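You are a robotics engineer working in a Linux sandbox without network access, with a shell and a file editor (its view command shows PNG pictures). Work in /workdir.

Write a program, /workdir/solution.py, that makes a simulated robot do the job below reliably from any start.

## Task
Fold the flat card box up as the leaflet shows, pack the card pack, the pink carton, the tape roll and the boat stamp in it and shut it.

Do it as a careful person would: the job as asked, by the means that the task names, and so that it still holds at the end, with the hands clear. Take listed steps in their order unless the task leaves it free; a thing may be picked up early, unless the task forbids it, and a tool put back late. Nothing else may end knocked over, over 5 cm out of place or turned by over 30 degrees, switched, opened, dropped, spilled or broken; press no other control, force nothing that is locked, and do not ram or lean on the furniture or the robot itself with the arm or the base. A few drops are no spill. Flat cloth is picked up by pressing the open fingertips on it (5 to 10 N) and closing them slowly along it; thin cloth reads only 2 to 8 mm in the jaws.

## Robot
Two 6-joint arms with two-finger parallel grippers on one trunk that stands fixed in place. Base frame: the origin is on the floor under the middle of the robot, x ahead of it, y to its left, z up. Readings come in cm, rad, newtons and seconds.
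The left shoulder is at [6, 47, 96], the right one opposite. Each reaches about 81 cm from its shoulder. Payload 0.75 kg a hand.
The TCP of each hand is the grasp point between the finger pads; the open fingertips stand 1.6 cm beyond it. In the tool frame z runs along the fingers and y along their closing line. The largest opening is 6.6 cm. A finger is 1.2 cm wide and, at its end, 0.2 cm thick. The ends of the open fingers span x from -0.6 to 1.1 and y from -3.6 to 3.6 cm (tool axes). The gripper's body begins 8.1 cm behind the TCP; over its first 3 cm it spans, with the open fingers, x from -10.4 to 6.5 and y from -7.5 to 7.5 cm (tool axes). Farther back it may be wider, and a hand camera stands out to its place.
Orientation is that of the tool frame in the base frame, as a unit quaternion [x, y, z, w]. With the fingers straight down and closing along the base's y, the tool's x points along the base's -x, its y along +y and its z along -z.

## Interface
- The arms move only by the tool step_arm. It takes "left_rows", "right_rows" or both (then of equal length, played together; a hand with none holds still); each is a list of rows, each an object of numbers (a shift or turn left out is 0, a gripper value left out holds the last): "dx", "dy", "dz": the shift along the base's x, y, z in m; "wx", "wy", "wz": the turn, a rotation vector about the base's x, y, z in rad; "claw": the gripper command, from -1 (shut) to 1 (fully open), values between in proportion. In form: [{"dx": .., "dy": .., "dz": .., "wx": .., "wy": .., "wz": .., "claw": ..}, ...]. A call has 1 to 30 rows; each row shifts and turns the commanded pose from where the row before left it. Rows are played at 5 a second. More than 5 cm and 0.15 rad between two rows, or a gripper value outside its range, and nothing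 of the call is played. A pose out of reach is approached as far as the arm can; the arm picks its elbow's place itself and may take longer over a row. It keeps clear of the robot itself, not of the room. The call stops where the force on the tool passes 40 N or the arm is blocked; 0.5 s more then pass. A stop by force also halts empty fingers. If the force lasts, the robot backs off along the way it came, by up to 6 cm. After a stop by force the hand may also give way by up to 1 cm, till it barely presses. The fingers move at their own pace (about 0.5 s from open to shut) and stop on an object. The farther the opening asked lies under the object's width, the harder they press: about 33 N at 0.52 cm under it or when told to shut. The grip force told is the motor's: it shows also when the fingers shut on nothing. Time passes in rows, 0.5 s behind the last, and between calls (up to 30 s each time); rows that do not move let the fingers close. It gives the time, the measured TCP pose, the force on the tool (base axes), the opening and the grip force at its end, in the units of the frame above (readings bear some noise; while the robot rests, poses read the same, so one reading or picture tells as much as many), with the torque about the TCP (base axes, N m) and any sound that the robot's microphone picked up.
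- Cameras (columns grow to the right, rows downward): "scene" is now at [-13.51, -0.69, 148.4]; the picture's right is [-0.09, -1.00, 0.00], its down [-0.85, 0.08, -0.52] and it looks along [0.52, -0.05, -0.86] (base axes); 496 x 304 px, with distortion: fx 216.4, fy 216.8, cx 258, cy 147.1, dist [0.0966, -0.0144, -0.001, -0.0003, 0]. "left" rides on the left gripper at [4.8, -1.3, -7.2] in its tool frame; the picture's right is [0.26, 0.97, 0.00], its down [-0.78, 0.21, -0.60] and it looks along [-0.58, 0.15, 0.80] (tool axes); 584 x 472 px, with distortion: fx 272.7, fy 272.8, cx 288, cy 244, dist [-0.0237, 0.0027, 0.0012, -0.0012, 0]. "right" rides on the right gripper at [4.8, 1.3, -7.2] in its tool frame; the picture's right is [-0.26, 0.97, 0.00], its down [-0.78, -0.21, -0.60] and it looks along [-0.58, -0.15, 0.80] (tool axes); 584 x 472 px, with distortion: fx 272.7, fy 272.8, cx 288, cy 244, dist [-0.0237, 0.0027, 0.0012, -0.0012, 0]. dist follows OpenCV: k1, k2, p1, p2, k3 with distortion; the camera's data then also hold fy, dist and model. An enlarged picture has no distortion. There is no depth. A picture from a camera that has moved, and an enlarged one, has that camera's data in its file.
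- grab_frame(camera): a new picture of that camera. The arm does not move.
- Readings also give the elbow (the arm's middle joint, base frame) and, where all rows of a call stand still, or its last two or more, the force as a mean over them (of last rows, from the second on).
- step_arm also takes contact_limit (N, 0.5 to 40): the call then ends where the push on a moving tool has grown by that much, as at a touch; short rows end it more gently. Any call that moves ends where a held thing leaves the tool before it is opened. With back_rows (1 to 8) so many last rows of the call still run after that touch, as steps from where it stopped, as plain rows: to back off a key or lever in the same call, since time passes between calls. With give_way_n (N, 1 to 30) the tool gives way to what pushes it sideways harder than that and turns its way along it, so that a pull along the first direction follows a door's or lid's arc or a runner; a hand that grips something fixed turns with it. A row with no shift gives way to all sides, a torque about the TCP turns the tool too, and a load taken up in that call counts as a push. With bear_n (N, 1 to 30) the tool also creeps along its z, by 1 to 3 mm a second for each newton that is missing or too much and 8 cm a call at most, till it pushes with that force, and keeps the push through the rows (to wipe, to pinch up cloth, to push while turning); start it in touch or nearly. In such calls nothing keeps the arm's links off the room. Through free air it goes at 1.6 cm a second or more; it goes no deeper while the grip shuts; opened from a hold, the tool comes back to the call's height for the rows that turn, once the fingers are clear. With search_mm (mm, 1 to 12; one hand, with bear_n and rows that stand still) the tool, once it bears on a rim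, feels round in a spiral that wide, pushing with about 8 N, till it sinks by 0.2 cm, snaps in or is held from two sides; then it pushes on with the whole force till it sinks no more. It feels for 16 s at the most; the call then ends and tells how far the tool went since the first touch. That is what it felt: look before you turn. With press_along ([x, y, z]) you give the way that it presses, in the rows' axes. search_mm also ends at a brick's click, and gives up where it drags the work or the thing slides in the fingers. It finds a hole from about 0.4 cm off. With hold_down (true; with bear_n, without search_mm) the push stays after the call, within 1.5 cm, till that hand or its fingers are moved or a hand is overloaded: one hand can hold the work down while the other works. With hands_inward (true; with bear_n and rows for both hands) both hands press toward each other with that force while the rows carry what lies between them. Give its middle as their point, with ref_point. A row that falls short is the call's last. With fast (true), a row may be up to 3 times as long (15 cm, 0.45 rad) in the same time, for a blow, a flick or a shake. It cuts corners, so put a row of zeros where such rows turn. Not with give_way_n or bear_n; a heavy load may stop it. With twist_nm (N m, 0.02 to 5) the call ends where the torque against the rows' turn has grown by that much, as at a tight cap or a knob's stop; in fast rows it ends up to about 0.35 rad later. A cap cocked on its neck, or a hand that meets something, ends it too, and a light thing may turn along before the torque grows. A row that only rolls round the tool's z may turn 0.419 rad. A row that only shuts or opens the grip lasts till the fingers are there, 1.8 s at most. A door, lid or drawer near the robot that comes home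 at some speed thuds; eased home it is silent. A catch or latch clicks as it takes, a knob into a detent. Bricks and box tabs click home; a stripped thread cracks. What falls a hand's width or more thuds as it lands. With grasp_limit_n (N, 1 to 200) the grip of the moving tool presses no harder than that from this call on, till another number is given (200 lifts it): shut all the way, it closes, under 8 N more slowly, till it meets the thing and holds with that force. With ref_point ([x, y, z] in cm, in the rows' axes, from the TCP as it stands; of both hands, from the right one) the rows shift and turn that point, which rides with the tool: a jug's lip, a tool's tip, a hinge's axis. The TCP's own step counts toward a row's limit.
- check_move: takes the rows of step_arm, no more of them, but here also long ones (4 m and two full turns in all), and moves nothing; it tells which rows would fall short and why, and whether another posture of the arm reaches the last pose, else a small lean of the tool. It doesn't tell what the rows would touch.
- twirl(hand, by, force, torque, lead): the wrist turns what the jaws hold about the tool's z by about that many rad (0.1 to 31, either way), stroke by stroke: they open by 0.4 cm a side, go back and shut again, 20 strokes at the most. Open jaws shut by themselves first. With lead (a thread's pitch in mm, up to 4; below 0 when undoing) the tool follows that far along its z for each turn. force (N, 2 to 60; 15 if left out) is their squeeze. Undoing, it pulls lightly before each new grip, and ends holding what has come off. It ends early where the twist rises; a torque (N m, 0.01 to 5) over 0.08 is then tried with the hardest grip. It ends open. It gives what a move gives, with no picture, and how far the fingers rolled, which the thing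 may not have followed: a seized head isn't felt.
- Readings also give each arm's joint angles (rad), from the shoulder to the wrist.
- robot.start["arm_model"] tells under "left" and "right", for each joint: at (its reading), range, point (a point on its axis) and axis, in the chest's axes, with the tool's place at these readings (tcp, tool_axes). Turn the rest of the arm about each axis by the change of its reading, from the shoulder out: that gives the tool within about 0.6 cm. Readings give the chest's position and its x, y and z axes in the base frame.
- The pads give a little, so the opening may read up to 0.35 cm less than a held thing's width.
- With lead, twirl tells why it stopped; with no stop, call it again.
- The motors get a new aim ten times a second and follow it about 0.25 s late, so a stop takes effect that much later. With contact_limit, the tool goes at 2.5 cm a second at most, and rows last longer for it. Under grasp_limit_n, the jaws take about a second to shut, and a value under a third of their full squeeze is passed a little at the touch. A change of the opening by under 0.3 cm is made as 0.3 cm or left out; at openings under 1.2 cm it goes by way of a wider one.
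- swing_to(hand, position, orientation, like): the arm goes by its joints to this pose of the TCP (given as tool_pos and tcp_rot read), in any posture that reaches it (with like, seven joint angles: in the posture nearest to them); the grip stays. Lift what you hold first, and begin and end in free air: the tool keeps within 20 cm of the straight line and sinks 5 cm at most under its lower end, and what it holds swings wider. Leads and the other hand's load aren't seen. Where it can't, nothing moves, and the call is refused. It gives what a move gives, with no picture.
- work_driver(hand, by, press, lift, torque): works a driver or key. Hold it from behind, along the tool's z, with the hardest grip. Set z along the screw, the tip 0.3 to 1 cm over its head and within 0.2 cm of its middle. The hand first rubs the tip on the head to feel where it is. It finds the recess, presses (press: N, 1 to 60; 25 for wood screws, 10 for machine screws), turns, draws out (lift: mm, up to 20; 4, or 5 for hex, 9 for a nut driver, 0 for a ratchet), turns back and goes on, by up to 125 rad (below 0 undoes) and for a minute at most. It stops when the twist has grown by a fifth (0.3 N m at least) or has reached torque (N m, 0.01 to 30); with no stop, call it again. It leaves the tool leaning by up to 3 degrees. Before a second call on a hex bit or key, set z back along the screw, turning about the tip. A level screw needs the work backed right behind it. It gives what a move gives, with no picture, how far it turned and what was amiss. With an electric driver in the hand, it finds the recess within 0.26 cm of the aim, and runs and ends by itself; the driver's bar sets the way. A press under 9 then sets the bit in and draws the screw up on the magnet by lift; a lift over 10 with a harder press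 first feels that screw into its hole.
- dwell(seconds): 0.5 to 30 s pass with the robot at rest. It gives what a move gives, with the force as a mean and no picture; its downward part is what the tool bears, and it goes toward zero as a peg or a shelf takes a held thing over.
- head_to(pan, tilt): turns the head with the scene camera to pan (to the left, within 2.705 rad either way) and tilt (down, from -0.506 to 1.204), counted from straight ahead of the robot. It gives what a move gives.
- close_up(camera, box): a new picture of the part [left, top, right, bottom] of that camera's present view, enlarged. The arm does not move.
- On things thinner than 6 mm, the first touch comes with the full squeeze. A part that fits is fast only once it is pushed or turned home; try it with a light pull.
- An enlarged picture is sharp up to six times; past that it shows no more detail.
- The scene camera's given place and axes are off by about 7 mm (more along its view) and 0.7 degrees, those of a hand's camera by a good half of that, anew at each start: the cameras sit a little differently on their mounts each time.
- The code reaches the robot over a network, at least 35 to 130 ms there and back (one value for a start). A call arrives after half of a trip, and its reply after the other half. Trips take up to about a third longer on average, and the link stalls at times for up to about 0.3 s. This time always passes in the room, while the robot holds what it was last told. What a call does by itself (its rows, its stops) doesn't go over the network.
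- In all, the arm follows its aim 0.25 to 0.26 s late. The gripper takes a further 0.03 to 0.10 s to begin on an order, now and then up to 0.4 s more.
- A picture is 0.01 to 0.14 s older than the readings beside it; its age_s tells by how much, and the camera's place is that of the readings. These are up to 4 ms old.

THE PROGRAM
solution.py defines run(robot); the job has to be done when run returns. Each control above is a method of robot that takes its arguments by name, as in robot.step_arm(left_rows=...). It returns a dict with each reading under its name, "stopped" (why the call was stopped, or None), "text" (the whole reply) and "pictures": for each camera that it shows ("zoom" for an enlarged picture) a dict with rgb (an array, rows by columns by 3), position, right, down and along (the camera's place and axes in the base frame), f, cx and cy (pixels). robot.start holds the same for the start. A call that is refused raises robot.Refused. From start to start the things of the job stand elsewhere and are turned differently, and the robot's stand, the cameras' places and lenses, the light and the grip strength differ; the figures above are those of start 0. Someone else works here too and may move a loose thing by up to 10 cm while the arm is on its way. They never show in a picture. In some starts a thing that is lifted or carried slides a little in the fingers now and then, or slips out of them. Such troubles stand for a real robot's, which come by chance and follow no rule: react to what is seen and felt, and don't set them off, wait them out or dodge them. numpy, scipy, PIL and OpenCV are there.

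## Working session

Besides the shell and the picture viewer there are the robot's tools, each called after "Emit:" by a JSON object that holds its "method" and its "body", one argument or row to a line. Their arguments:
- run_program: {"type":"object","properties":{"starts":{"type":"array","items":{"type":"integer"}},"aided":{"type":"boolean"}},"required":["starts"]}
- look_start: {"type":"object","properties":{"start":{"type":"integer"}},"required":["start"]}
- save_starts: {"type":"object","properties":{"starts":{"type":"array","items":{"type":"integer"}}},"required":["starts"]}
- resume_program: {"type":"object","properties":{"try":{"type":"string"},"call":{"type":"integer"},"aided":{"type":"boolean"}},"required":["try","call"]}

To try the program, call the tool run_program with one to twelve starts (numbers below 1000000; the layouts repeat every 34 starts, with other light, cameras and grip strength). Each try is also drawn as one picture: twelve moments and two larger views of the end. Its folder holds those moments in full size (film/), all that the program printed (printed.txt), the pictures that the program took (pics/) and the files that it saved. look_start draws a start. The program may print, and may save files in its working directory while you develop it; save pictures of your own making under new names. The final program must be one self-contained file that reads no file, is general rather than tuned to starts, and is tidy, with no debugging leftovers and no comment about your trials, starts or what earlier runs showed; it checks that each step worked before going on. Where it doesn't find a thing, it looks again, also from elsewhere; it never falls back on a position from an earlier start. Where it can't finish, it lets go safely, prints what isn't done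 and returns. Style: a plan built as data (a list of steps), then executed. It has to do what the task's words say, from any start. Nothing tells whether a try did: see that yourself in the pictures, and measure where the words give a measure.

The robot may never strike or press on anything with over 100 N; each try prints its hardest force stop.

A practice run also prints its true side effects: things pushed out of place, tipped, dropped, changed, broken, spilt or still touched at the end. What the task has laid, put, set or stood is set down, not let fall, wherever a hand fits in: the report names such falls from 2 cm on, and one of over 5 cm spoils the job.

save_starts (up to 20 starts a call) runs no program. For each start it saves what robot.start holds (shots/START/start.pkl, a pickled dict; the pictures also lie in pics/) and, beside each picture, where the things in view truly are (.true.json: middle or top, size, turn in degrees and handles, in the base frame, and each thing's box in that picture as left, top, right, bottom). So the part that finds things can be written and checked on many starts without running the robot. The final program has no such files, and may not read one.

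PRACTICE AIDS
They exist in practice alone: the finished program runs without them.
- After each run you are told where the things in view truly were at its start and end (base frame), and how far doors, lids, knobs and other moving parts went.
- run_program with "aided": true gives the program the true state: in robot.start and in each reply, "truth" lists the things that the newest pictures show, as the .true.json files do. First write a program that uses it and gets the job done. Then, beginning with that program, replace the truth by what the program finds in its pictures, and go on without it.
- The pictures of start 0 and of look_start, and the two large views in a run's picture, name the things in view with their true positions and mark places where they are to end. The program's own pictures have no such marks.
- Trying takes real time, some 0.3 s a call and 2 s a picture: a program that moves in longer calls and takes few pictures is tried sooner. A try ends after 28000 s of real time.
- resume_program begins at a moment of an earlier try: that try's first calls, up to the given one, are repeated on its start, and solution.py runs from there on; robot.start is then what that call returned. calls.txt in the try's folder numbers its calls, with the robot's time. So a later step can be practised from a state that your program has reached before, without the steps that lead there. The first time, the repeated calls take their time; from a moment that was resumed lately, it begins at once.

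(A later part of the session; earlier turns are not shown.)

View /workdir/tmp/a.png

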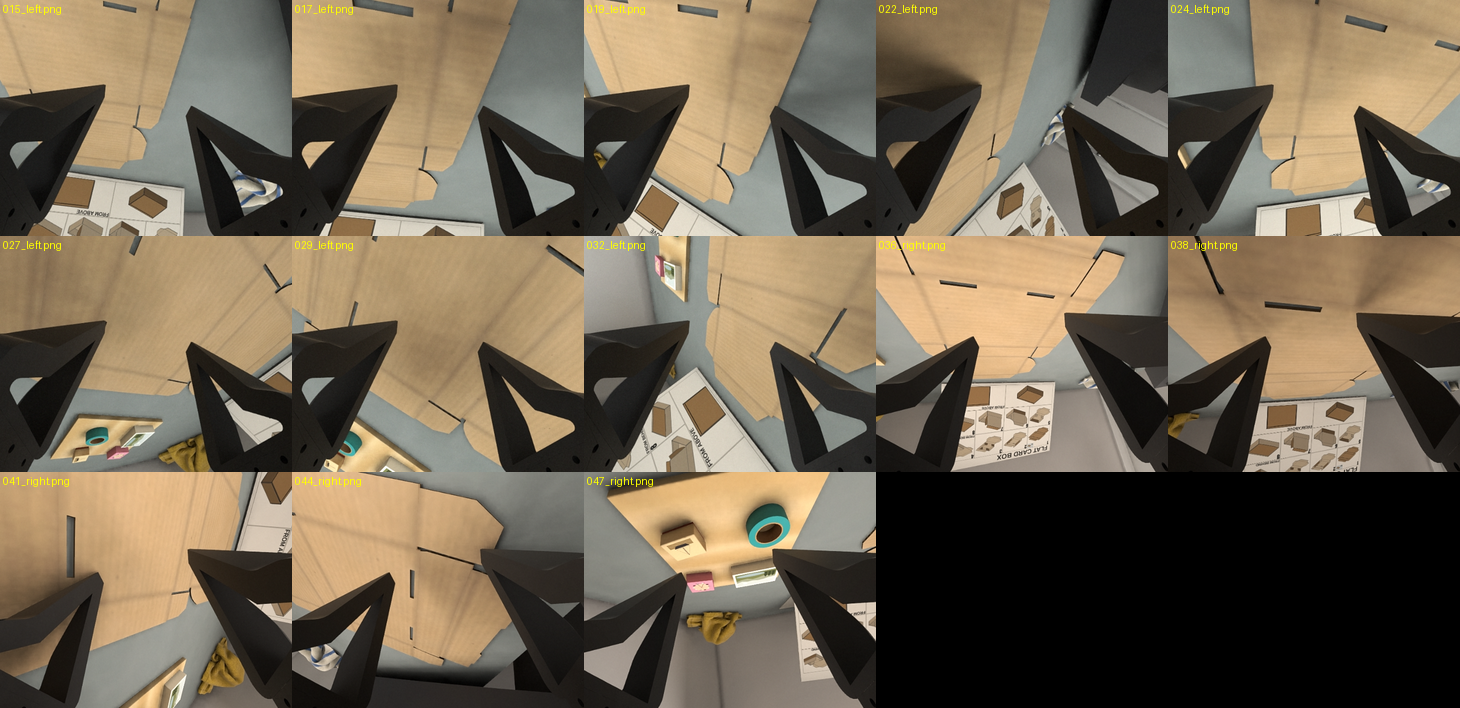

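```bash
cd /workdir; ls; ls dev runs; cat dev/core.py; cat dev/dbg.py
```

```text
__pycache__
b.sh
dev
last.sh
mont.py
pics
runs
shots
solution.py
start0
tmp
vis.py
dev:
core.py
dbg.py
e1.py
e10.py
e11.py
e2.py
e3.py
e4.py
e5.py
e6.py
e7.py
e8.py
e9.py
kin.py
lib0.py
rec.py

runs:
003_start0
004_start0
005_start0
006_start0
007_start0
008_start0
009_start0
010_start0
011_start0
012_start0
013_start0
014_start0
015_start0
016_start0
017_start1
018_start1
019_start1
020_start1
020_start2
020_start4
021_start7
import cv2
import numpy as np
from scipy.spatial.transform import Rotation

UP = np.array([0.0, 0.0, 1.0])
TABLE = 74.0                # height of the table top
DECK_X, DECK_Z = 17.0, 83.0  # front edge and top of the robot's own deck
TIP = 1.6                   # the fingertips stand this far beyond the TCP
OPEN = 6.6


class Trouble(Exception):
    """A step could not be done as planned."""


def unit(v):
    v = np.asarray(v, float)
    return v / np.linalg.norm(v)


def turn(vector):
    return cv2.Rodrigues(np.asarray(vector, float))[0]


def rotvec(R):
    return Rotation.from_matrix(R).as_rotvec()


def about(axis, degrees):
    return turn(unit(axis) * np.radians(degrees))


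def cross(a, b):
    return np.array([a[1] * b[2] - a[2] * b[1], a[2] * b[0] - a[0] * b[2], a[0] * b[1] - a[1] * b[0]])


def frame(z, y):
    """Tool axes with the fingers along z and the closing line as near to y as may be."""
    z = unit(z)
    y = unit(np.asarray(y, float) - z * np.dot(y, z))
    return np.stack([cross(y, z), y, z], 1)


class Arm:
    """Closed-form kinematics, elbow up and wrist bent one way only.

    Joints: heading, upper arm's elevation, elbow bend, forearm roll, wrist bend, tool roll.
    """
    LOW = np.array([-3.0, 0.165, 0.12, -3.0, 0.2, -3.0])
    HIGH = np.array([3.0, 2.9, 2.85, 3.0, 2.15, 3.0])

    def __init__(self, model, chest):
        points = np.array(model["point"], float)
        self.shoulder = points[1] + chest
        self.upper = np.linalg.norm(points[3] - points[1])
        self.fore = np.linalg.norm(points[5] - points[3])
        self.hand = np.linalg.norm(np.array(model["tcp"]) - points[5])

    @staticmethod
    def axes(heading, elevation):
        c, s, ce, se = np.cos(heading), np.sin(heading), np.cos(elevation), np.sin(elevation)
        return np.array([[ce * c, ce * s, se], [-s, c, 0], [-se * c, -se * s, ce]])

    def joints(self, p, R):
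        z, a, b = R[:, 2], self.upper, self.fore
        w = p - z * self.hand - self.shoulder
        d, heading, slope = np.linalg.norm(w), np.arctan2(w[1], w[0]), np.arctan2(w[2], np.hypot(w[0], w[1]))
        up = np.arccos(np.clip((a * a + d * d - b * b) / (2 * a * d), -1, 1))
        down = np.arccos(np.clip((b * b + d * d - a * a) / (2 * b * d), -1, 1))
        f, s, n = self.axes(heading, slope - down)
        roll = np.arctan2(z @ s, -z @ n)
        pin = s * np.cos(roll) + n * np.sin(roll)
        return np.array([heading, slope + up, up + down, roll, np.arccos(np.clip(z @ f, -1, 1)),
                         np.arctan2(cross(pin, R[:, 1]) @ z, pin @ R[:, 1])])

    def links(self, q):
        """Elbow, wrist, TCP and tool axes."""
        elbow = self.shoulder + self.upper * self.axes(q[0], q[1])[0]
        f, s, n = self.axes(q[0], q[1] - q[2])
        z = np.cos(q[4]) * f + np.sin(q[4]) * (s * np.sin(q[3]) - n * np.cos(q[3]))
        pin = s * np.cos(q[3]) + n * np.sin(q[3])
        y = pin * np.cos(q[5]) + cross(z, pin) * np.sin(q[5])
        wrist = elbow + self.fore * f
        return elbow, wrist, wrist + self.hand * z, np.stack([cross(y, z), y, z], 1)

    def pose(self, q):
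        return self.links(q)[2:]

    def slack(self, q):
        return min((q - self.LOW).min(), (self.HIGH - q).min())

    def balls(self, q, width):
        """Spheres (x, y, z, radius) round the gripper and forearm; the first two are the fingertips."""
        elbow, wrist, p, R = self.links(q)
        half = width / 2
        tool = np.array([(0, s * (half + y), z, r) for y, z, r in
                         ((0.3, 0.8, 0.6), (0.7, -1.2, 1.0), (1.2, -3.6, 1.6), (1.1, -6.3, 1.8)) for s in (-1, 1)]
                        + [(-0.3, y, -9.4, 2.3) for y in (-5.6, -2.8, 0, 2.8, 5.6)]
                        + [(-5, 0, -11, 2.2), (-8.3, 0, -10.6, 2.9), (5, 0, -8.3, 1.9), (0, 0, -13, 3), (0, 0, -17, 3)])
        tool[:, :3] = p + tool[:, :3] @ R.T
        return np.vstack([tool] + [np.r_[wrist + (elbow - wrist) * t, 3.5] for t in np.linspace(0, 1, 6)])


def between(way, step, swing):
    """Poses along straight legs through the waypoints (position, axes, opening)."""
    for (p, R, w), (goal, G, w1) in zip(way, way[1:]):
        shift, spin = goal - p, rotvec(G @ R.T)
        n = int(max(1, np.ceil(np.linalg.norm(shift) / step), np.ceil(np.linalg.norm(spin) / swing)))
        for t in np.arange(1, n + 1) / n:
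            yield p + shift * t, turn(spin * t) @ R, w + (w1 - w) * t


class Hand:
    """One arm with its gripper. Commands lead the wanted pose by the joints' friction and sag."""
    BAND = np.radians([0.3, 1.0, 0.5, 0.2, 0.3, 0.4])

    def __init__(self, bot, side, model):
        self.bot, self.side = bot, side
        self.arm = Arm(model, np.array(bot.last["chest position"], float))
        self.sag = np.zeros(6)
        self.restart()

    def restart(self):
        self.command, self.aim, self.play = self.pose, (*self.pose, self.opening), np.zeros(6)

    @property
    def pose(self):
        last = self.bot.last
        return np.array(last[self.side + "_tool_pos"], float), Rotation.from_quat(last[self.side + "_tcp_rot"]).as_matrix()

    @property
    def q(self):
        return self.arm.joints(*self.pose)

    @property
    def opening(self):
        return self.bot.last[self.side + "_gripper_width"]

    @property
    def grip(self):
        return self.bot.last[self.side + "_finger_force"]

    @property
    def force(self):
        return np.array(self.bot.last[self.side + "_force"], float)

    def play_rows(self, poses, free, **options):
        q, (c, C), play, rows = self.arm.joints(*self.aim[:2]), self.command, self.play, []
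        for p, R, width in poses:
            goal = self.arm.joints(p, R)
            if self.arm.slack(goal) < -0.03 or np.abs(goal - q).max() > 1.0:
                raise Trouble(f"the {self.side} arm can't get to {np.round(p)}")
            play, q = np.clip(play + (goal - q) / 0.002, -1, 1), goal
            a, A = self.arm.pose(q + self.BAND * play + self.sag)
            d = np.r_[(a - c) / 100, rotvec(A @ C.T)]
            n = int(np.ceil(max(np.linalg.norm(d[:3]) / 0.049, np.linalg.norm(d[3:]) / 0.147, 1e-6)))
            row = dict(zip(("dx", "dy", "dz", "wx", "wy", "wz"), map(float, d / n)))
            rows += [dict(row, claw=float(np.clip(2 * width / OPEN - 1, -1, 1)))] * n
            c, C = a, A
        for i in range(0, len(rows), 30):
            stopped = self.bot.call("step_arm", **{self.side + "_rows": rows[i:i + 30]}, **options)["stopped"]
            if stopped:
                self.restart()
                return stopped
        self.command, self.aim, self.play = (c, C), (p, R, width), play
        if free:
            self.sag = self.arm.joints(c, C) - self.q - self.BAND * play
            self.aim = (*self.pose, width)
        return None

    def move(self, way, step=3.0, swing=0.11, free=False, **options):
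        """Straight legs through the waypoints; returns why it was stopped, if it was."""
        return self.play_rows(between([self.aim] + list(way), step, swing), free, **options)

    def sweep(self, goal):
        """Poses from the present aim to the goal with all joints moving evenly."""
        q0, q1 = self.arm.joints(*self.aim[:2]), self.arm.joints(*goal[:2])
        n = int(max(2, np.abs(q1 - q0) @ [1, 0.7, 0.7, 0.7, 0.7, 0.7] / 0.13, abs(q1[0] - q0[0]) / 0.07))
        return [(*self.arm.pose(q0 + (q1 - q0) * t), goal[2]) for t in np.arange(1, n + 1) / n]


class Bot:
    def __init__(self, robot, models):
        self.robot, self.last = robot, robot.start
        self.left, self.right = (Hand(self, side, models[side]) for side in ("left", "right"))

    def call(self, name, **arguments):
        reply = getattr(self.robot, name)(**arguments)
        if "left_tool_pos" in reply:
            self.last = reply
        return reply
import pickle
np.set_printoptions(precision=2, suppress=True, linewidth=200)
LOG=open('log.txt','w'); DATA=[]; TRUTH={}
def log(*a): print(*a,file=LOG,flush=True)
_call=Bot.call
def note(r):
    for t in r.get('truth') or []: TRUTH[t['name'].replace('flat card box ','')]=t
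def call(self,name,**k):
    r=_call(self,name,**k); note(r); self.n=getattr(self,'n',0)+1
    if r.get('stopped'): log('STOP',r['stopped'][:110])
    return r
Bot.call=call
def rec(b,tag='',**more):
    r={k:v for k,v in b.last.items() if k not in('pictures','text','arm_model','truth')}
    r.update(tag=tag,truth=dict(TRUTH),n=b.n,**more)
    for h in (b.left,b.right): r[h.side]=dict(command=h.command,aim=h.aim,play=h.play,sag=h.sag)
    DATA.append(r)
def dump(): pickle.dump(DATA,open('data.pkl','wb'))
def tbox():
    t=TRUTH['flat card box']; return np.array(t['centre'][:2]+[74.0]),about(UP,t['yaw'])
def angles(): return {k:t['now'] for k,t in TRUTH.items() if 'now' in t and abs(t['now'])>1.5}
def proj(c,P):
    q=np.asarray(P,float)-c['position']; z=q@c['along']
    return np.stack([c['f']*(q@c['right'])/z+c['cx'],c['f']*(q@c['down'])/z+c['cy']],-1)
def aim(b,P):
    d=np.asarray(P)-np.array([-13,0,148.4])
    b.call('head_to',pan=float(np.arctan2(d[1],d[0]+8)),tilt=float(np.arctan2(-d[2],np.hypot(d[0],d[1]))))
    b.cam=b.call('grab_frame',camera='scene')['pictures']['scene']
def snap(b,P,w=83):
    c=proj(b.cam,P); h=w*304/496
    return b.call('close_up',camera='scene',box=[int(x) for x in (c[0]-w/2,c[1]-h/2,c[0]+w/2,c[1]+h/2)])['pictures']['zoom']
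MODEL={"left": {"point": [[6.0, 47.0, -4.81], [6.0, 47.0, 0.0], [6.0, 47.0, 0.0], [18.39, 34.64, 25.08], [32.44, 20.62, 22.64], [39.47, 13.61, 21.42], [39.38, 13.74, 10.95]], "tcp": [39.31, 13.86, 1.45]}, "right": {"point": [[6.0, -47.0, -4.8], [6.0, -47.0, 0.0], [6.0, -47.0, 0.0], [4.34, -45.46, 30.5], [18.59, -58.69, 25.8], [25.71, -65.31, 23.46], [25.54, -65.18, 12.98]], "tcp": [25.38, -65.07, 3.49]}}
def begin(robot):
    b=Bot(robot,MODEL); note(robot.start); b.n=0
    for h in (b.left,b.right): h.command=h.arm.pose(h.q+np.radians([0,0.9,-0.5,0,0,0])); h.sag=np.radians([0,0.9,-0.5,0,0,0])
    return b
def transit(h,goal):
    q0,q1=h.arm.joints(*h.aim[:2]),h.arm.joints(*goal[:2])
    if abs(q1[0]-q0[0])>0.6:
        for a in (q0[0],q1[0]): h.play_rows(h.sweep((*h.arm.pose(np.r_[a,1.75,2.15,0,1.2,(q0[5]+q1[5])/2]),goal[2])),False)
    return h.play_rows(h.sweep(goal),True)
def tips(h,o,B):
    p,R=h.pose; return [B.T@(p+R@[0,s*h.opening/2,TIP]-o) for s in (1,-1)]
def rep(b,h,t):
    o,B=tbox(); T=TRUTH['flat card box']
    log(t,*tips(h,o,B),'w',h.opening,h.grip,np.round(B.T@h.force),angles(),T['centre'],T['yaw'],T['tilt'])
```

```bash
cd /workdir; cat dev/e11.py; cat b.sh last.sh vis.py mont.py; ls start0 start0/pics shots/0
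```

```text
def crease(sgn):
    o,B=tbox(); E=B[:,0]*sgn
    return o+E*8.65+B[:,1]*0.5,E,cross(E,UP),B[:,1]
def pinch(b,h,sgn,top=38,F=11):
    name=('left' if sgn<0 else 'right')+' side'; b.call('grab_frame',camera='scene')
    c,E,A,V=crease(sgn); th0=TRUTH[name]['now']
    R0=frame(-UP,E); R0=R0 if R0[:,0]@V<0 else frame(-UP,-E)
    def pose(d,z,roll,w,claw=None):
        Q=about(A,roll); R=Q@R0
        return (c-E*d+UP*z+Q@E*w/2-TIP*R[:,2],R,w if claw is None else claw)
    edge=4.33*np.cos(np.radians(th0)); d=6.6-0.9-edge; z=-0.4
    transit(h,pose(d,7,-2.5,6.6)); h.move([pose(d,1.5,-2.5,6.6)],free=True); rep(b,h,'above')
    h.move([pose(d,z,-2.5,6.6)],0.5); rep(b,h,'down'); w=d+edge; d+=0.3
    h.move([pose(d,z,-2.5,w,w-1)]*6,0.3,grasp_limit_n=F)
    for roll in (4,12,24,top):
        w=h.opening
        if roll>4 and h.grip<3: break
        sh=0.06*min(roll+2.5,15); h.move([pose(d+sh,z,roll,w,w-1)],0.3,0.03); rep(b,h,'r%d'%roll)
    w=h.opening; d+=sh
    h.move([pose(d,1,roll,w,w+0.3),pose(d,1,roll,w+1),pose(d,7,roll,w+1)],grasp_limit_n=200,free=True); rep(b,h,'up')
    return TRUTH[name]['now']
def bend(b,h,sgn,goal,skew=25):
    name=('left' if sgn<0 else 'right')+' side'; b.call('grab_frame',camera='scene')
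    c,E,A,V=crease(sgn); th0=TRUTH[name]['now']
    R0=frame(-UP,E); R0=R0 if R0[:,0]@V<0 else frame(-UP,-E)
    R0=about(cross(UP,-V),skew)@R0
    def pose(th,s,w,off=0):
        Q=about(A,th-90); R=Q@R0
        return (c+UP*0.15+Q@UP*s+Q@E*off-TIP*R[:,2],R,w)
    e=max(th0,52); gap=4.33*np.sin(np.radians(e-th0))
    transit(h,pose(e,8,3+gap,gap/2))
    h.move([pose(e,5,3+gap,gap/2)],free=True); h.move([pose(e,1.6+gap/2,2+gap,gap/2)],1); rep(b,h,'at')
    h.move([pose(e,1.6,1)]+[pose(e+10,1.2,0)]*3,0.4); rep(b,h,'shut')
    for g0,g in zip([e+10]+goal,goal):
        h.move([pose(t,1.0,0) for t in np.linspace(g0,g,5)]); rep(b,h,'at %d'%g)
    b.call('grab_frame',camera='scene'); snap(b,c,120)
    back=0.62*(g-15)
    h.move([pose(g*.5+back*.5,1.4,2),pose(max(back,52),2.4,3.5),pose(max(back,52),8,3.5)],free=True); rep(b,h,'free')
def run(robot):
    b=begin(robot); L=b.left; o,B=tbox(); aim(b,o)
    for k in range(4):
        if pinch(b,L,-1)>22: break
    bend(b,L,-1,[90]); bend(b,L,-1,[110,125]); bend(b,L,-1,[120,140])
cd /workdir; F=""; for n in "$@"; do F="$F dev/$n.py"; done; cat $F > solution.py; python3 -m py_compile solution.py
ls -d /workdir/runs/* | tail -1
import json, numpy as np, cv2
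from PIL import Image
def load(p):
    d=json.load(open(p+'.json')); d['rgb']=np.array(Image.open(p+'.png').convert('RGB'))
    for k in ['position','right','down','along']: d[k]=np.array(d[k],float)
    return d
def proj(c,P):
    P=np.asarray(P,float); q=P-c['position']
    x=q@c['right']; y=q@c['down']; z=q@c['along']
    x=x/z; y=y/z
    if c.get('dist') is not None:
        k1,k2,p1,p2,k3=c['dist']; r2=x*x+y*y; g=1+k1*r2+k2*r2*r2+k3*r2**3
        x,y=x*g+2*p1*x*y+p2*(r2+2*x*x), y*g+p1*(r2+2*y*y)+2*p2*x*y
    return np.stack([c['f']*x+c['cx'],c.get('fy',c['f'])*y+c['cy']],-1)
def rect(c,o,yaw,z,u0,u1,v0,v1,s):
    u,v=np.meshgrid(np.arange(u0,u1,1/s),np.arange(v1,v0,-1/s))
    P=np.stack([o[0]+u*np.cos(yaw)-v*np.sin(yaw),o[1]+u*np.sin(yaw)+v*np.cos(yaw),np.full_like(u,z)],-1)
    p=proj(c,P).astype(np.float32)
    return cv2.remap(c['rgb'],p[...,0],p[...,1],cv2.INTER_CUBIC)
import sys
from PIL import Image, ImageDraw
# usage: mont.py out cols scale files...
out,cols,sc=sys.argv[1],int(sys.argv[2]),float(sys.argv[3]); fs=sys.argv[4:]
ims=[Image.open(f).convert('RGB') for f in fs]
ims=[i.resize((int(i.width*sc),int(i.height*sc)),Image.LANCZOS) for i in ims]
w=max(i.width for i in ims); h=max(i.height for i in ims)
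W=Image.new('RGB',(w*cols,h*((len(ims)+cols-1)//cols)))
for k,(i,f) in enumerate(zip(ims,fs)):
    ImageDraw.Draw(i).text((3,3),f.split('/')[-1],fill=(255,255,0)); W.paste(i,(w*(k%cols),h*(k//cols)))
W.save(out)
shots/0:
pics
start.pkl

start0:
pics

start0/pics:
000_left.json
000_left.png
000_right.json
000_right.png
000_scene.json
000_scene.png
```

View /workdir/start0/pics/000_scene.png

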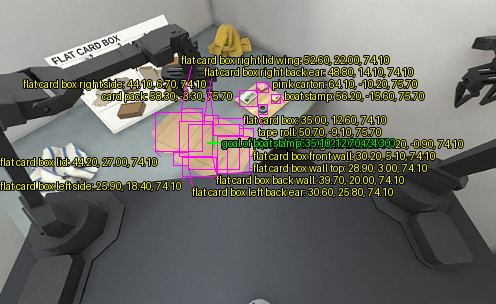

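```bash
cd /workdir; cat runs/021_start7/log.txt; ls runs/021_start7 runs/021_start7/film; cat runs/021_start7/calls.txt | cut -c1-200 | head -60; ls tmp pics | head -80
```

```text
above [-14.13   0.26   0.86] [-7.53  0.25  1.08] w 6.6 0.2 [ 1. -0.  3.] {} [33.6, 13.1, 74.1] -50.0 0
down [-14.25   0.25   0.02] [-7.66  0.24  0.34] w 6.6 0.0 [-16.  -0.  37.] {} [33.9, 12.7, 74.1] -51.0 0
STOP stopped in row 2 (left hand): the force on the tool passed its limit at 40 N (the readings are from after the 
r4 [-13.56   0.43   0.62] [-7.89  0.55  0.36] w 5.67 0.0 [-8. -1.  9.] {} [34.3, 12.3, 74.1] -51.0 0
up [-13.98   0.51   8.93] [-7.52  0.68  7.74] w 6.57 0.0 [ 1. -0. -5.] {} [34.3, 12.3, 74.1] -51.0 0
above [-14.28   0.43   0.72] [-7.71  0.4   0.96] w 6.57 0.0 [2. 1. 4.] {} [34.3, 12.3, 74.1] -51.0 0
down [-14.06   0.4    0.02] [-7.47  0.4   0.35] w 6.6 0.6 [-19.  -2.  33.] {} [34.6, 12.0, 74.1] -51.0 0
STOP stopped in row 2 (left hand): the force on the tool passed its limit at 40 N (the readings are from after the 
r4 [-12.73   0.48   0.62] [-7.03  0.49  0.33] w 5.7 0.1 [-12.  -0.  20.] {} [35.0, 11.5, 74.1] -51.0 0
up [-13.22   0.42   8.61] [-6.77  0.44  7.37] w 6.57 0.1 [ 0. -1. -4.] {} [35.1, 11.4, 74.2] -51.0 0
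above [-14.1    0.43   0.96] [-7.53  0.49  1.21] w 6.57 0.0 [ 1. -0.  4.] {} [35.1, 11.4, 74.2] -51.0 0
down [-14.15   0.52   0.03] [-7.56  0.46  0.36] w 6.6 1.2 [-18.   0.  31.] {} [35.4, 11.0, 74.1] -51.0 0
STOP stopped in row 5 (left hand): the force on the tool passed its limit at 40 N (the readings are from after the 
r4 [-12.36   0.46   0.57] [-7.66  0.47  0.33] w 4.71 0.0 [-11.  -1.  18.] {} [35.6, 10.7, 74.1] -51.0 0
up [-13.38   0.57   8.37] [-7.79  0.63  7.25] w 5.7 0.1 [ 0.  0. -6.] {} [35.9, 10.4, 74.2] -51.0 0
above [-14.14   0.54   1.05] [-7.55  0.6   1.28] w 6.6 0.1 [1. 0. 4.] {} [35.9, 10.4, 74.2] -51.0 0
down [-13.98   0.55   0.05] [-7.39  0.51  0.37] w 6.6 0.2 [-17.   1.  31.] {} [36.0, 10.2, 74.1] -51.0 0
STOP stopped in row 3 (left hand): the force on the tool passed its limit at 40 N (the readings are from after the 
r4 [-12.55   0.55   0.61] [-7.43  0.5   0.33] w 5.12 0.0 [-12.   1.  20.] {} [36.3, 9.8, 74.1] -51.0 0
up [-13.58   0.38   8.38] [-7.63  0.23  7.16] w 6.08 0.0 [ 1. -0. -5.] {} [36.7, 9.4, 74.2] -50.0 0
at [-10.55   5.3    6.74] [-16.56   7.43   7.12] w 6.39 0.1 [ 5. -1. -3.] {} [36.7, 9.4, 74.2] -50.0 0
shut [-11.3    5.57   6.86] [-15.79   7.15   7.1 ] w 4.77 0.1 [ 7. -1. -2.] {} [36.7, 9.4, 74.2] -50.0 0
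runs/021_start7:
calls.txt
film
film.png
log.txt
pics
printed.txt
solution.py

runs/021_start7/film:
00_0s.png
01_1s.png
02_1s.png
03_7s.png
04_11s.png
05_17s.png
06_23s.png
07_27s.png
08_33s.png
09_35s.png
10_41s.png
11_45s.png
1 1.3 s head_to
2 1.4 s grab_frame
3 1.5 s grab_frame
4 4.5 s step_arm
5 5.4 s step_arm
6 6.8 s step_arm
7 7.7 s step_arm
8 9.4 s step_arm
9 11.0 s step_arm
10 11.1 s grab_frame
11 12.2 s step_arm
12 13.2 s step_arm
13 14.4 s step_arm
14 15.3 s step_arm
15 16.6 s step_arm
16 18.2 s step_arm
17 18.3 s grab_frame
18 19.5 s step_arm
19 20.5 s step_arm
20 21.9 s step_arm
21 23.3 s step_arm
22 24.9 s step_arm
23 26.5 s step_arm
24 26.6 s grab_frame
25 27.9 s step_arm
26 28.9 s step_arm
27 30.2 s step_arm
28 31.3 s step_arm
29 33.4 s step_arm
30 35.0 s step_arm
31 35.1 s grab_frame
32 41.1 s step_arm
33 41.9 s step_arm
34 42.6 s step_arm
35 43.4 s step_arm
36 44.7 s step_arm
pics:

tmp:
a.png
an1.py
an2.py
b.png
geo.py
m0.png
m1.png
m2.png
r.py
```

```bash
cd /workdir; ls runs/003_start0/pics runs/004_start0/pics runs/005_start0/pics| head -60; ls shots/0/pics; cat shots/0/pics/*scene.true.json | head -c 5000
```

```text
runs/003_start0/pics:
000_left.json
000_left.png
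000_right.json
000_right.png
000_scene.json
000_scene.png
003_scene.json
003_scene.png
005_scene.json
005_scene.png
006_zoom.json
006_zoom.png
008_zoom.json
008_zoom.png
009_zoom.json
009_zoom.png

runs/004_start0/pics:
000_left.json
000_left.png
000_right.json
000_right.png
000_scene.json
000_scene.png
003_zoom.json
003_zoom.png
004_zoom.json
004_zoom.png
005_zoom.json
005_zoom.png
008_left.json
008_left.png
010_left.json
010_left.png

runs/005_start0/pics:
000_left.json
000_left.png
000_right.json
000_right.png
000_scene.json
000_scene.png
003_zoom.json
003_zoom.png
004_zoom.json
004_zoom.png
007_left.json
007_left.png
008_zoom.json
008_zoom.png
009_zoom.json
009_zoom.png
010_zoom.json
010_zoom.png
011_zoom.json
011_zoom.png
013_left.json
013_left.png
016_left.json
000_left.json
000_left.png
000_left.true.json
000_right.json
000_right.png
000_right.true.json
000_scene.json
000_scene.png
000_scene.true.json
{"time_s": 0.0, "things": [{"name": "flat card box", "centre": [35.0, 12.6, 74.1], "size": [17.3, 13.3, 0.3], "yaw": -33.0, "tilt": 0, "foot_top_z": [74.0, 74.3], "box": [188, 124, 239, 169]}, {"name": "card pack", "centre": [58.3, -3.3, 75.7], "size": [7.0, 5.0, 1.6], "yaw": -46.0, "tilt": 0, "foot_top_z": [74.9, 76.5], "box": [239, 90, 257, 106]}, {"name": "flat card box inside", "top": [35.1, 12.7, 74.3], "size": [14.6, 9.6], "yaw": -33.0}, {"name": "pink carton", "centre": [64.1, -10.2, 75.7], "size": [4.0, 4.0, 1.6], "yaw": -57.0, "tilt": 0, "foot_top_z": [74.9, 76.5], "box": [256, 82, 268, 92]}, {"name": "tape roll", "centre": [50.7, -9.1, 75.7], "size": [4.0, 4.0, 1.6], "yaw": 130.0, "tilt": 0, "foot_top_z": [74.9, 76.5], "box": [258, 104, 267, 114]}, {"name": "boat stamp", "centre": [56.2, -15.6, 75.7], "size": [3.6, 2.8, 1.7], "yaw": -40.0, "tilt": 0, "foot_top_z":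 [74.9, 76.6], "box": [271, 94, 280, 103]}, {"name": "flat card box back wall", "centre": [39.7, 20.0, 74.1], "moves": "turns", "axis": [0.84, -0.54, 0.0], "pivot": [38.6, 18.2, 74.1], "now": -0.0, "shut_open": [90.0, 0.0], "box": [179, 121, 212, 156]}, {"name": "flat card box right side", "centre": [44.1, 6.7, 74.1], "moves": "turns", "axis": [-0.54, -0.84, 0.0], "pivot": [42.3, 7.9, 74.1], "now": 0.0, "shut_open": [90.0, 0.0], "box": [213, 118, 243, 135]}, {"name": "flat card box right back ear", "centre": [48.8, 14.1, 74.1], "handles": [[49.4, 15.9, 74.1]], "moves": "turns", "axis": [0.84, -0.54, 0.0], "pivot": [47.6, 12.0, 74.1], "now": 0.0, "shut_open": [90.0, 0.0], "box": [204, 115, 218, 124]}, {"name": "flat card box front wall", "centre": [30.2, 5.1, 74.1], "moves": "turns", "axis": [-0.84, 0.54, 0.0], "pivot": [31.4, 7.0, 74.1], "now": -0.0, "shut_open": [90.0, 0.0], "box": [217, 136, 249, 173]}, {"name": "flat card box lid", "centre": [44.2, 27.0, 74.1], "moves": "turns", "axis": [0.84, -0.54, 0.0], "pivot": [40.9, 21.8, 74.1], "now": -0.0, "shut_open": [90.0, 0.0], "box": [155, 112, 202, 151]}, {"name": "flat card box left side", "centre": [25.9, 18.4, 74.1], "moves": "turns", "axis": [0.54, 0.84, 0.0], "pivot": [27.7, 17.2, 74.1], "now": 0.0, "shut_open": [90.0, 0.0], "box": [182, 157, 216, 176]}, {"name": "flat card box left back ear", "centre": [30.6, 25.8, 74.1], "handles": [[32.3, 26.8, 74.1]], "moves": "turns", "axis": [0.84, -0.54, 0.0], "pivot": [29.2, 23.8, 74.1], "now": 0.0, "shut_open": [90.0, 0.0], "box": [173, 152, 188, 165]}, {"name": "flat card box right front ear", "centre": [39.2, -0.9, 74.1], "handles": [[37.7, -2.4, 74.1]], "moves": "turns", "axis": [-0.84, 0.54, 0.0], "pivot": [40.8, 1.4, 74.1], "now": -0.0, "shut_open": [90.0, 0.0], "box":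 [239, 128, 253, 140]}, {"name": "flat card box right lid wing", "centre": [52.6, 22.0, 74.1], "handles": [[54.1, 22.2, 74.1]], "moves": "turns", "axis": [-0.54, -0.84, 0.0], "pivot": [51.1, 22.6, 74.1], "now": 0.0, "shut_open": [90.0, 0.0], "box": [181, 108, 202, 121]}, {"name": "flat card box wall top", "centre": [28.9, 3.0, 74.1], "moves": "turns", "axis": [-0.84, 0.54, 0.0], "pivot": [29.1, 3.3, 74.1], "now": -0.0, "shut_open": [90.0, 0.0], "box": [227, 140, 249, 173]}]}
```

View /workdir/runs/021_start7/film.png

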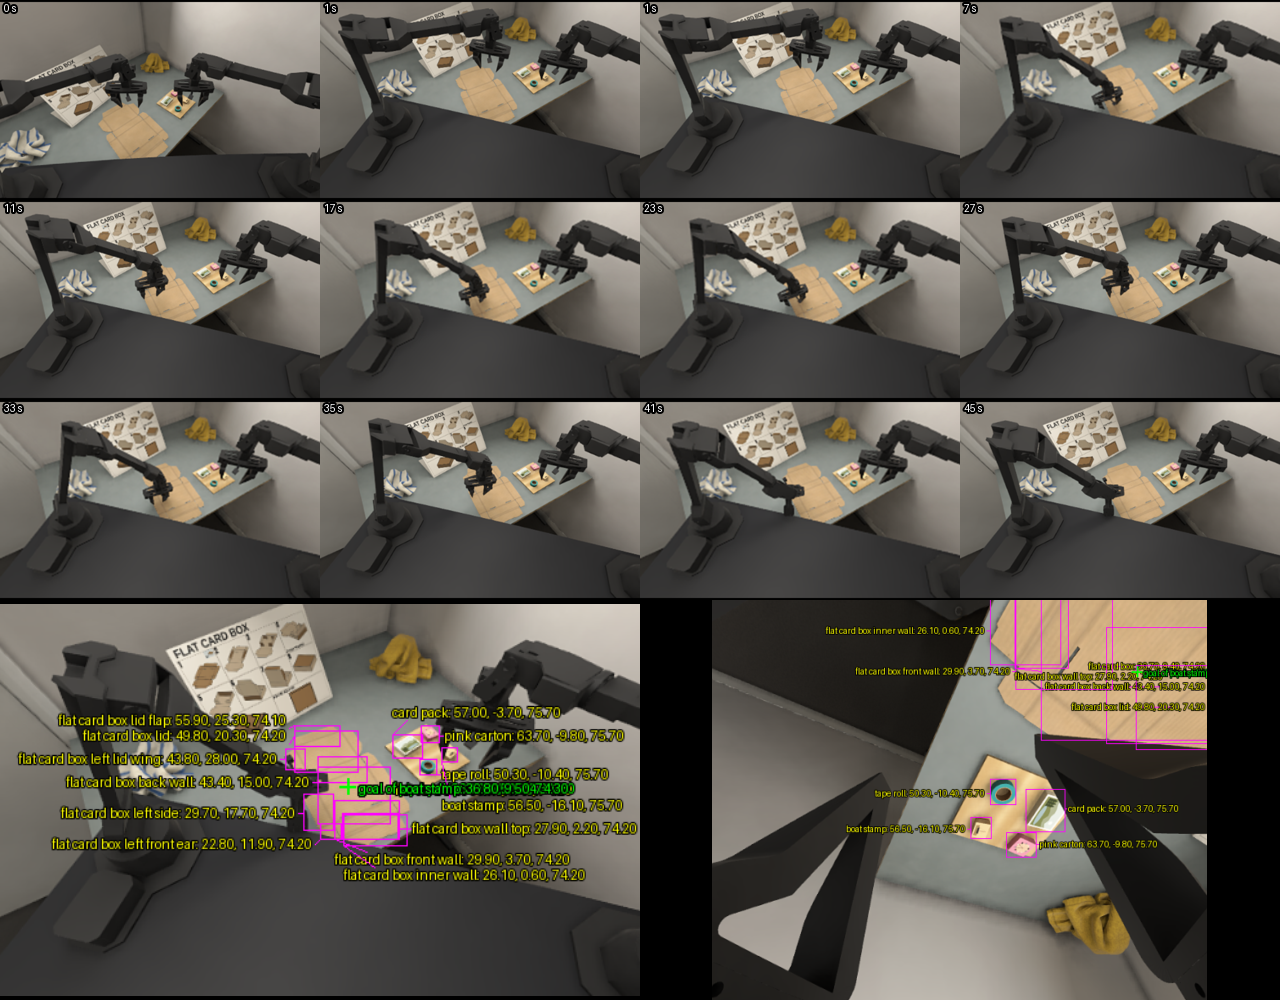

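```bash
cd /workdir; python3 mont.py tmp/a.png 3 1 runs/003_start0/pics/00[689]_zoom.png runs/004_start0/pics/00[345]_zoom.png
```

```text
(no output)
```

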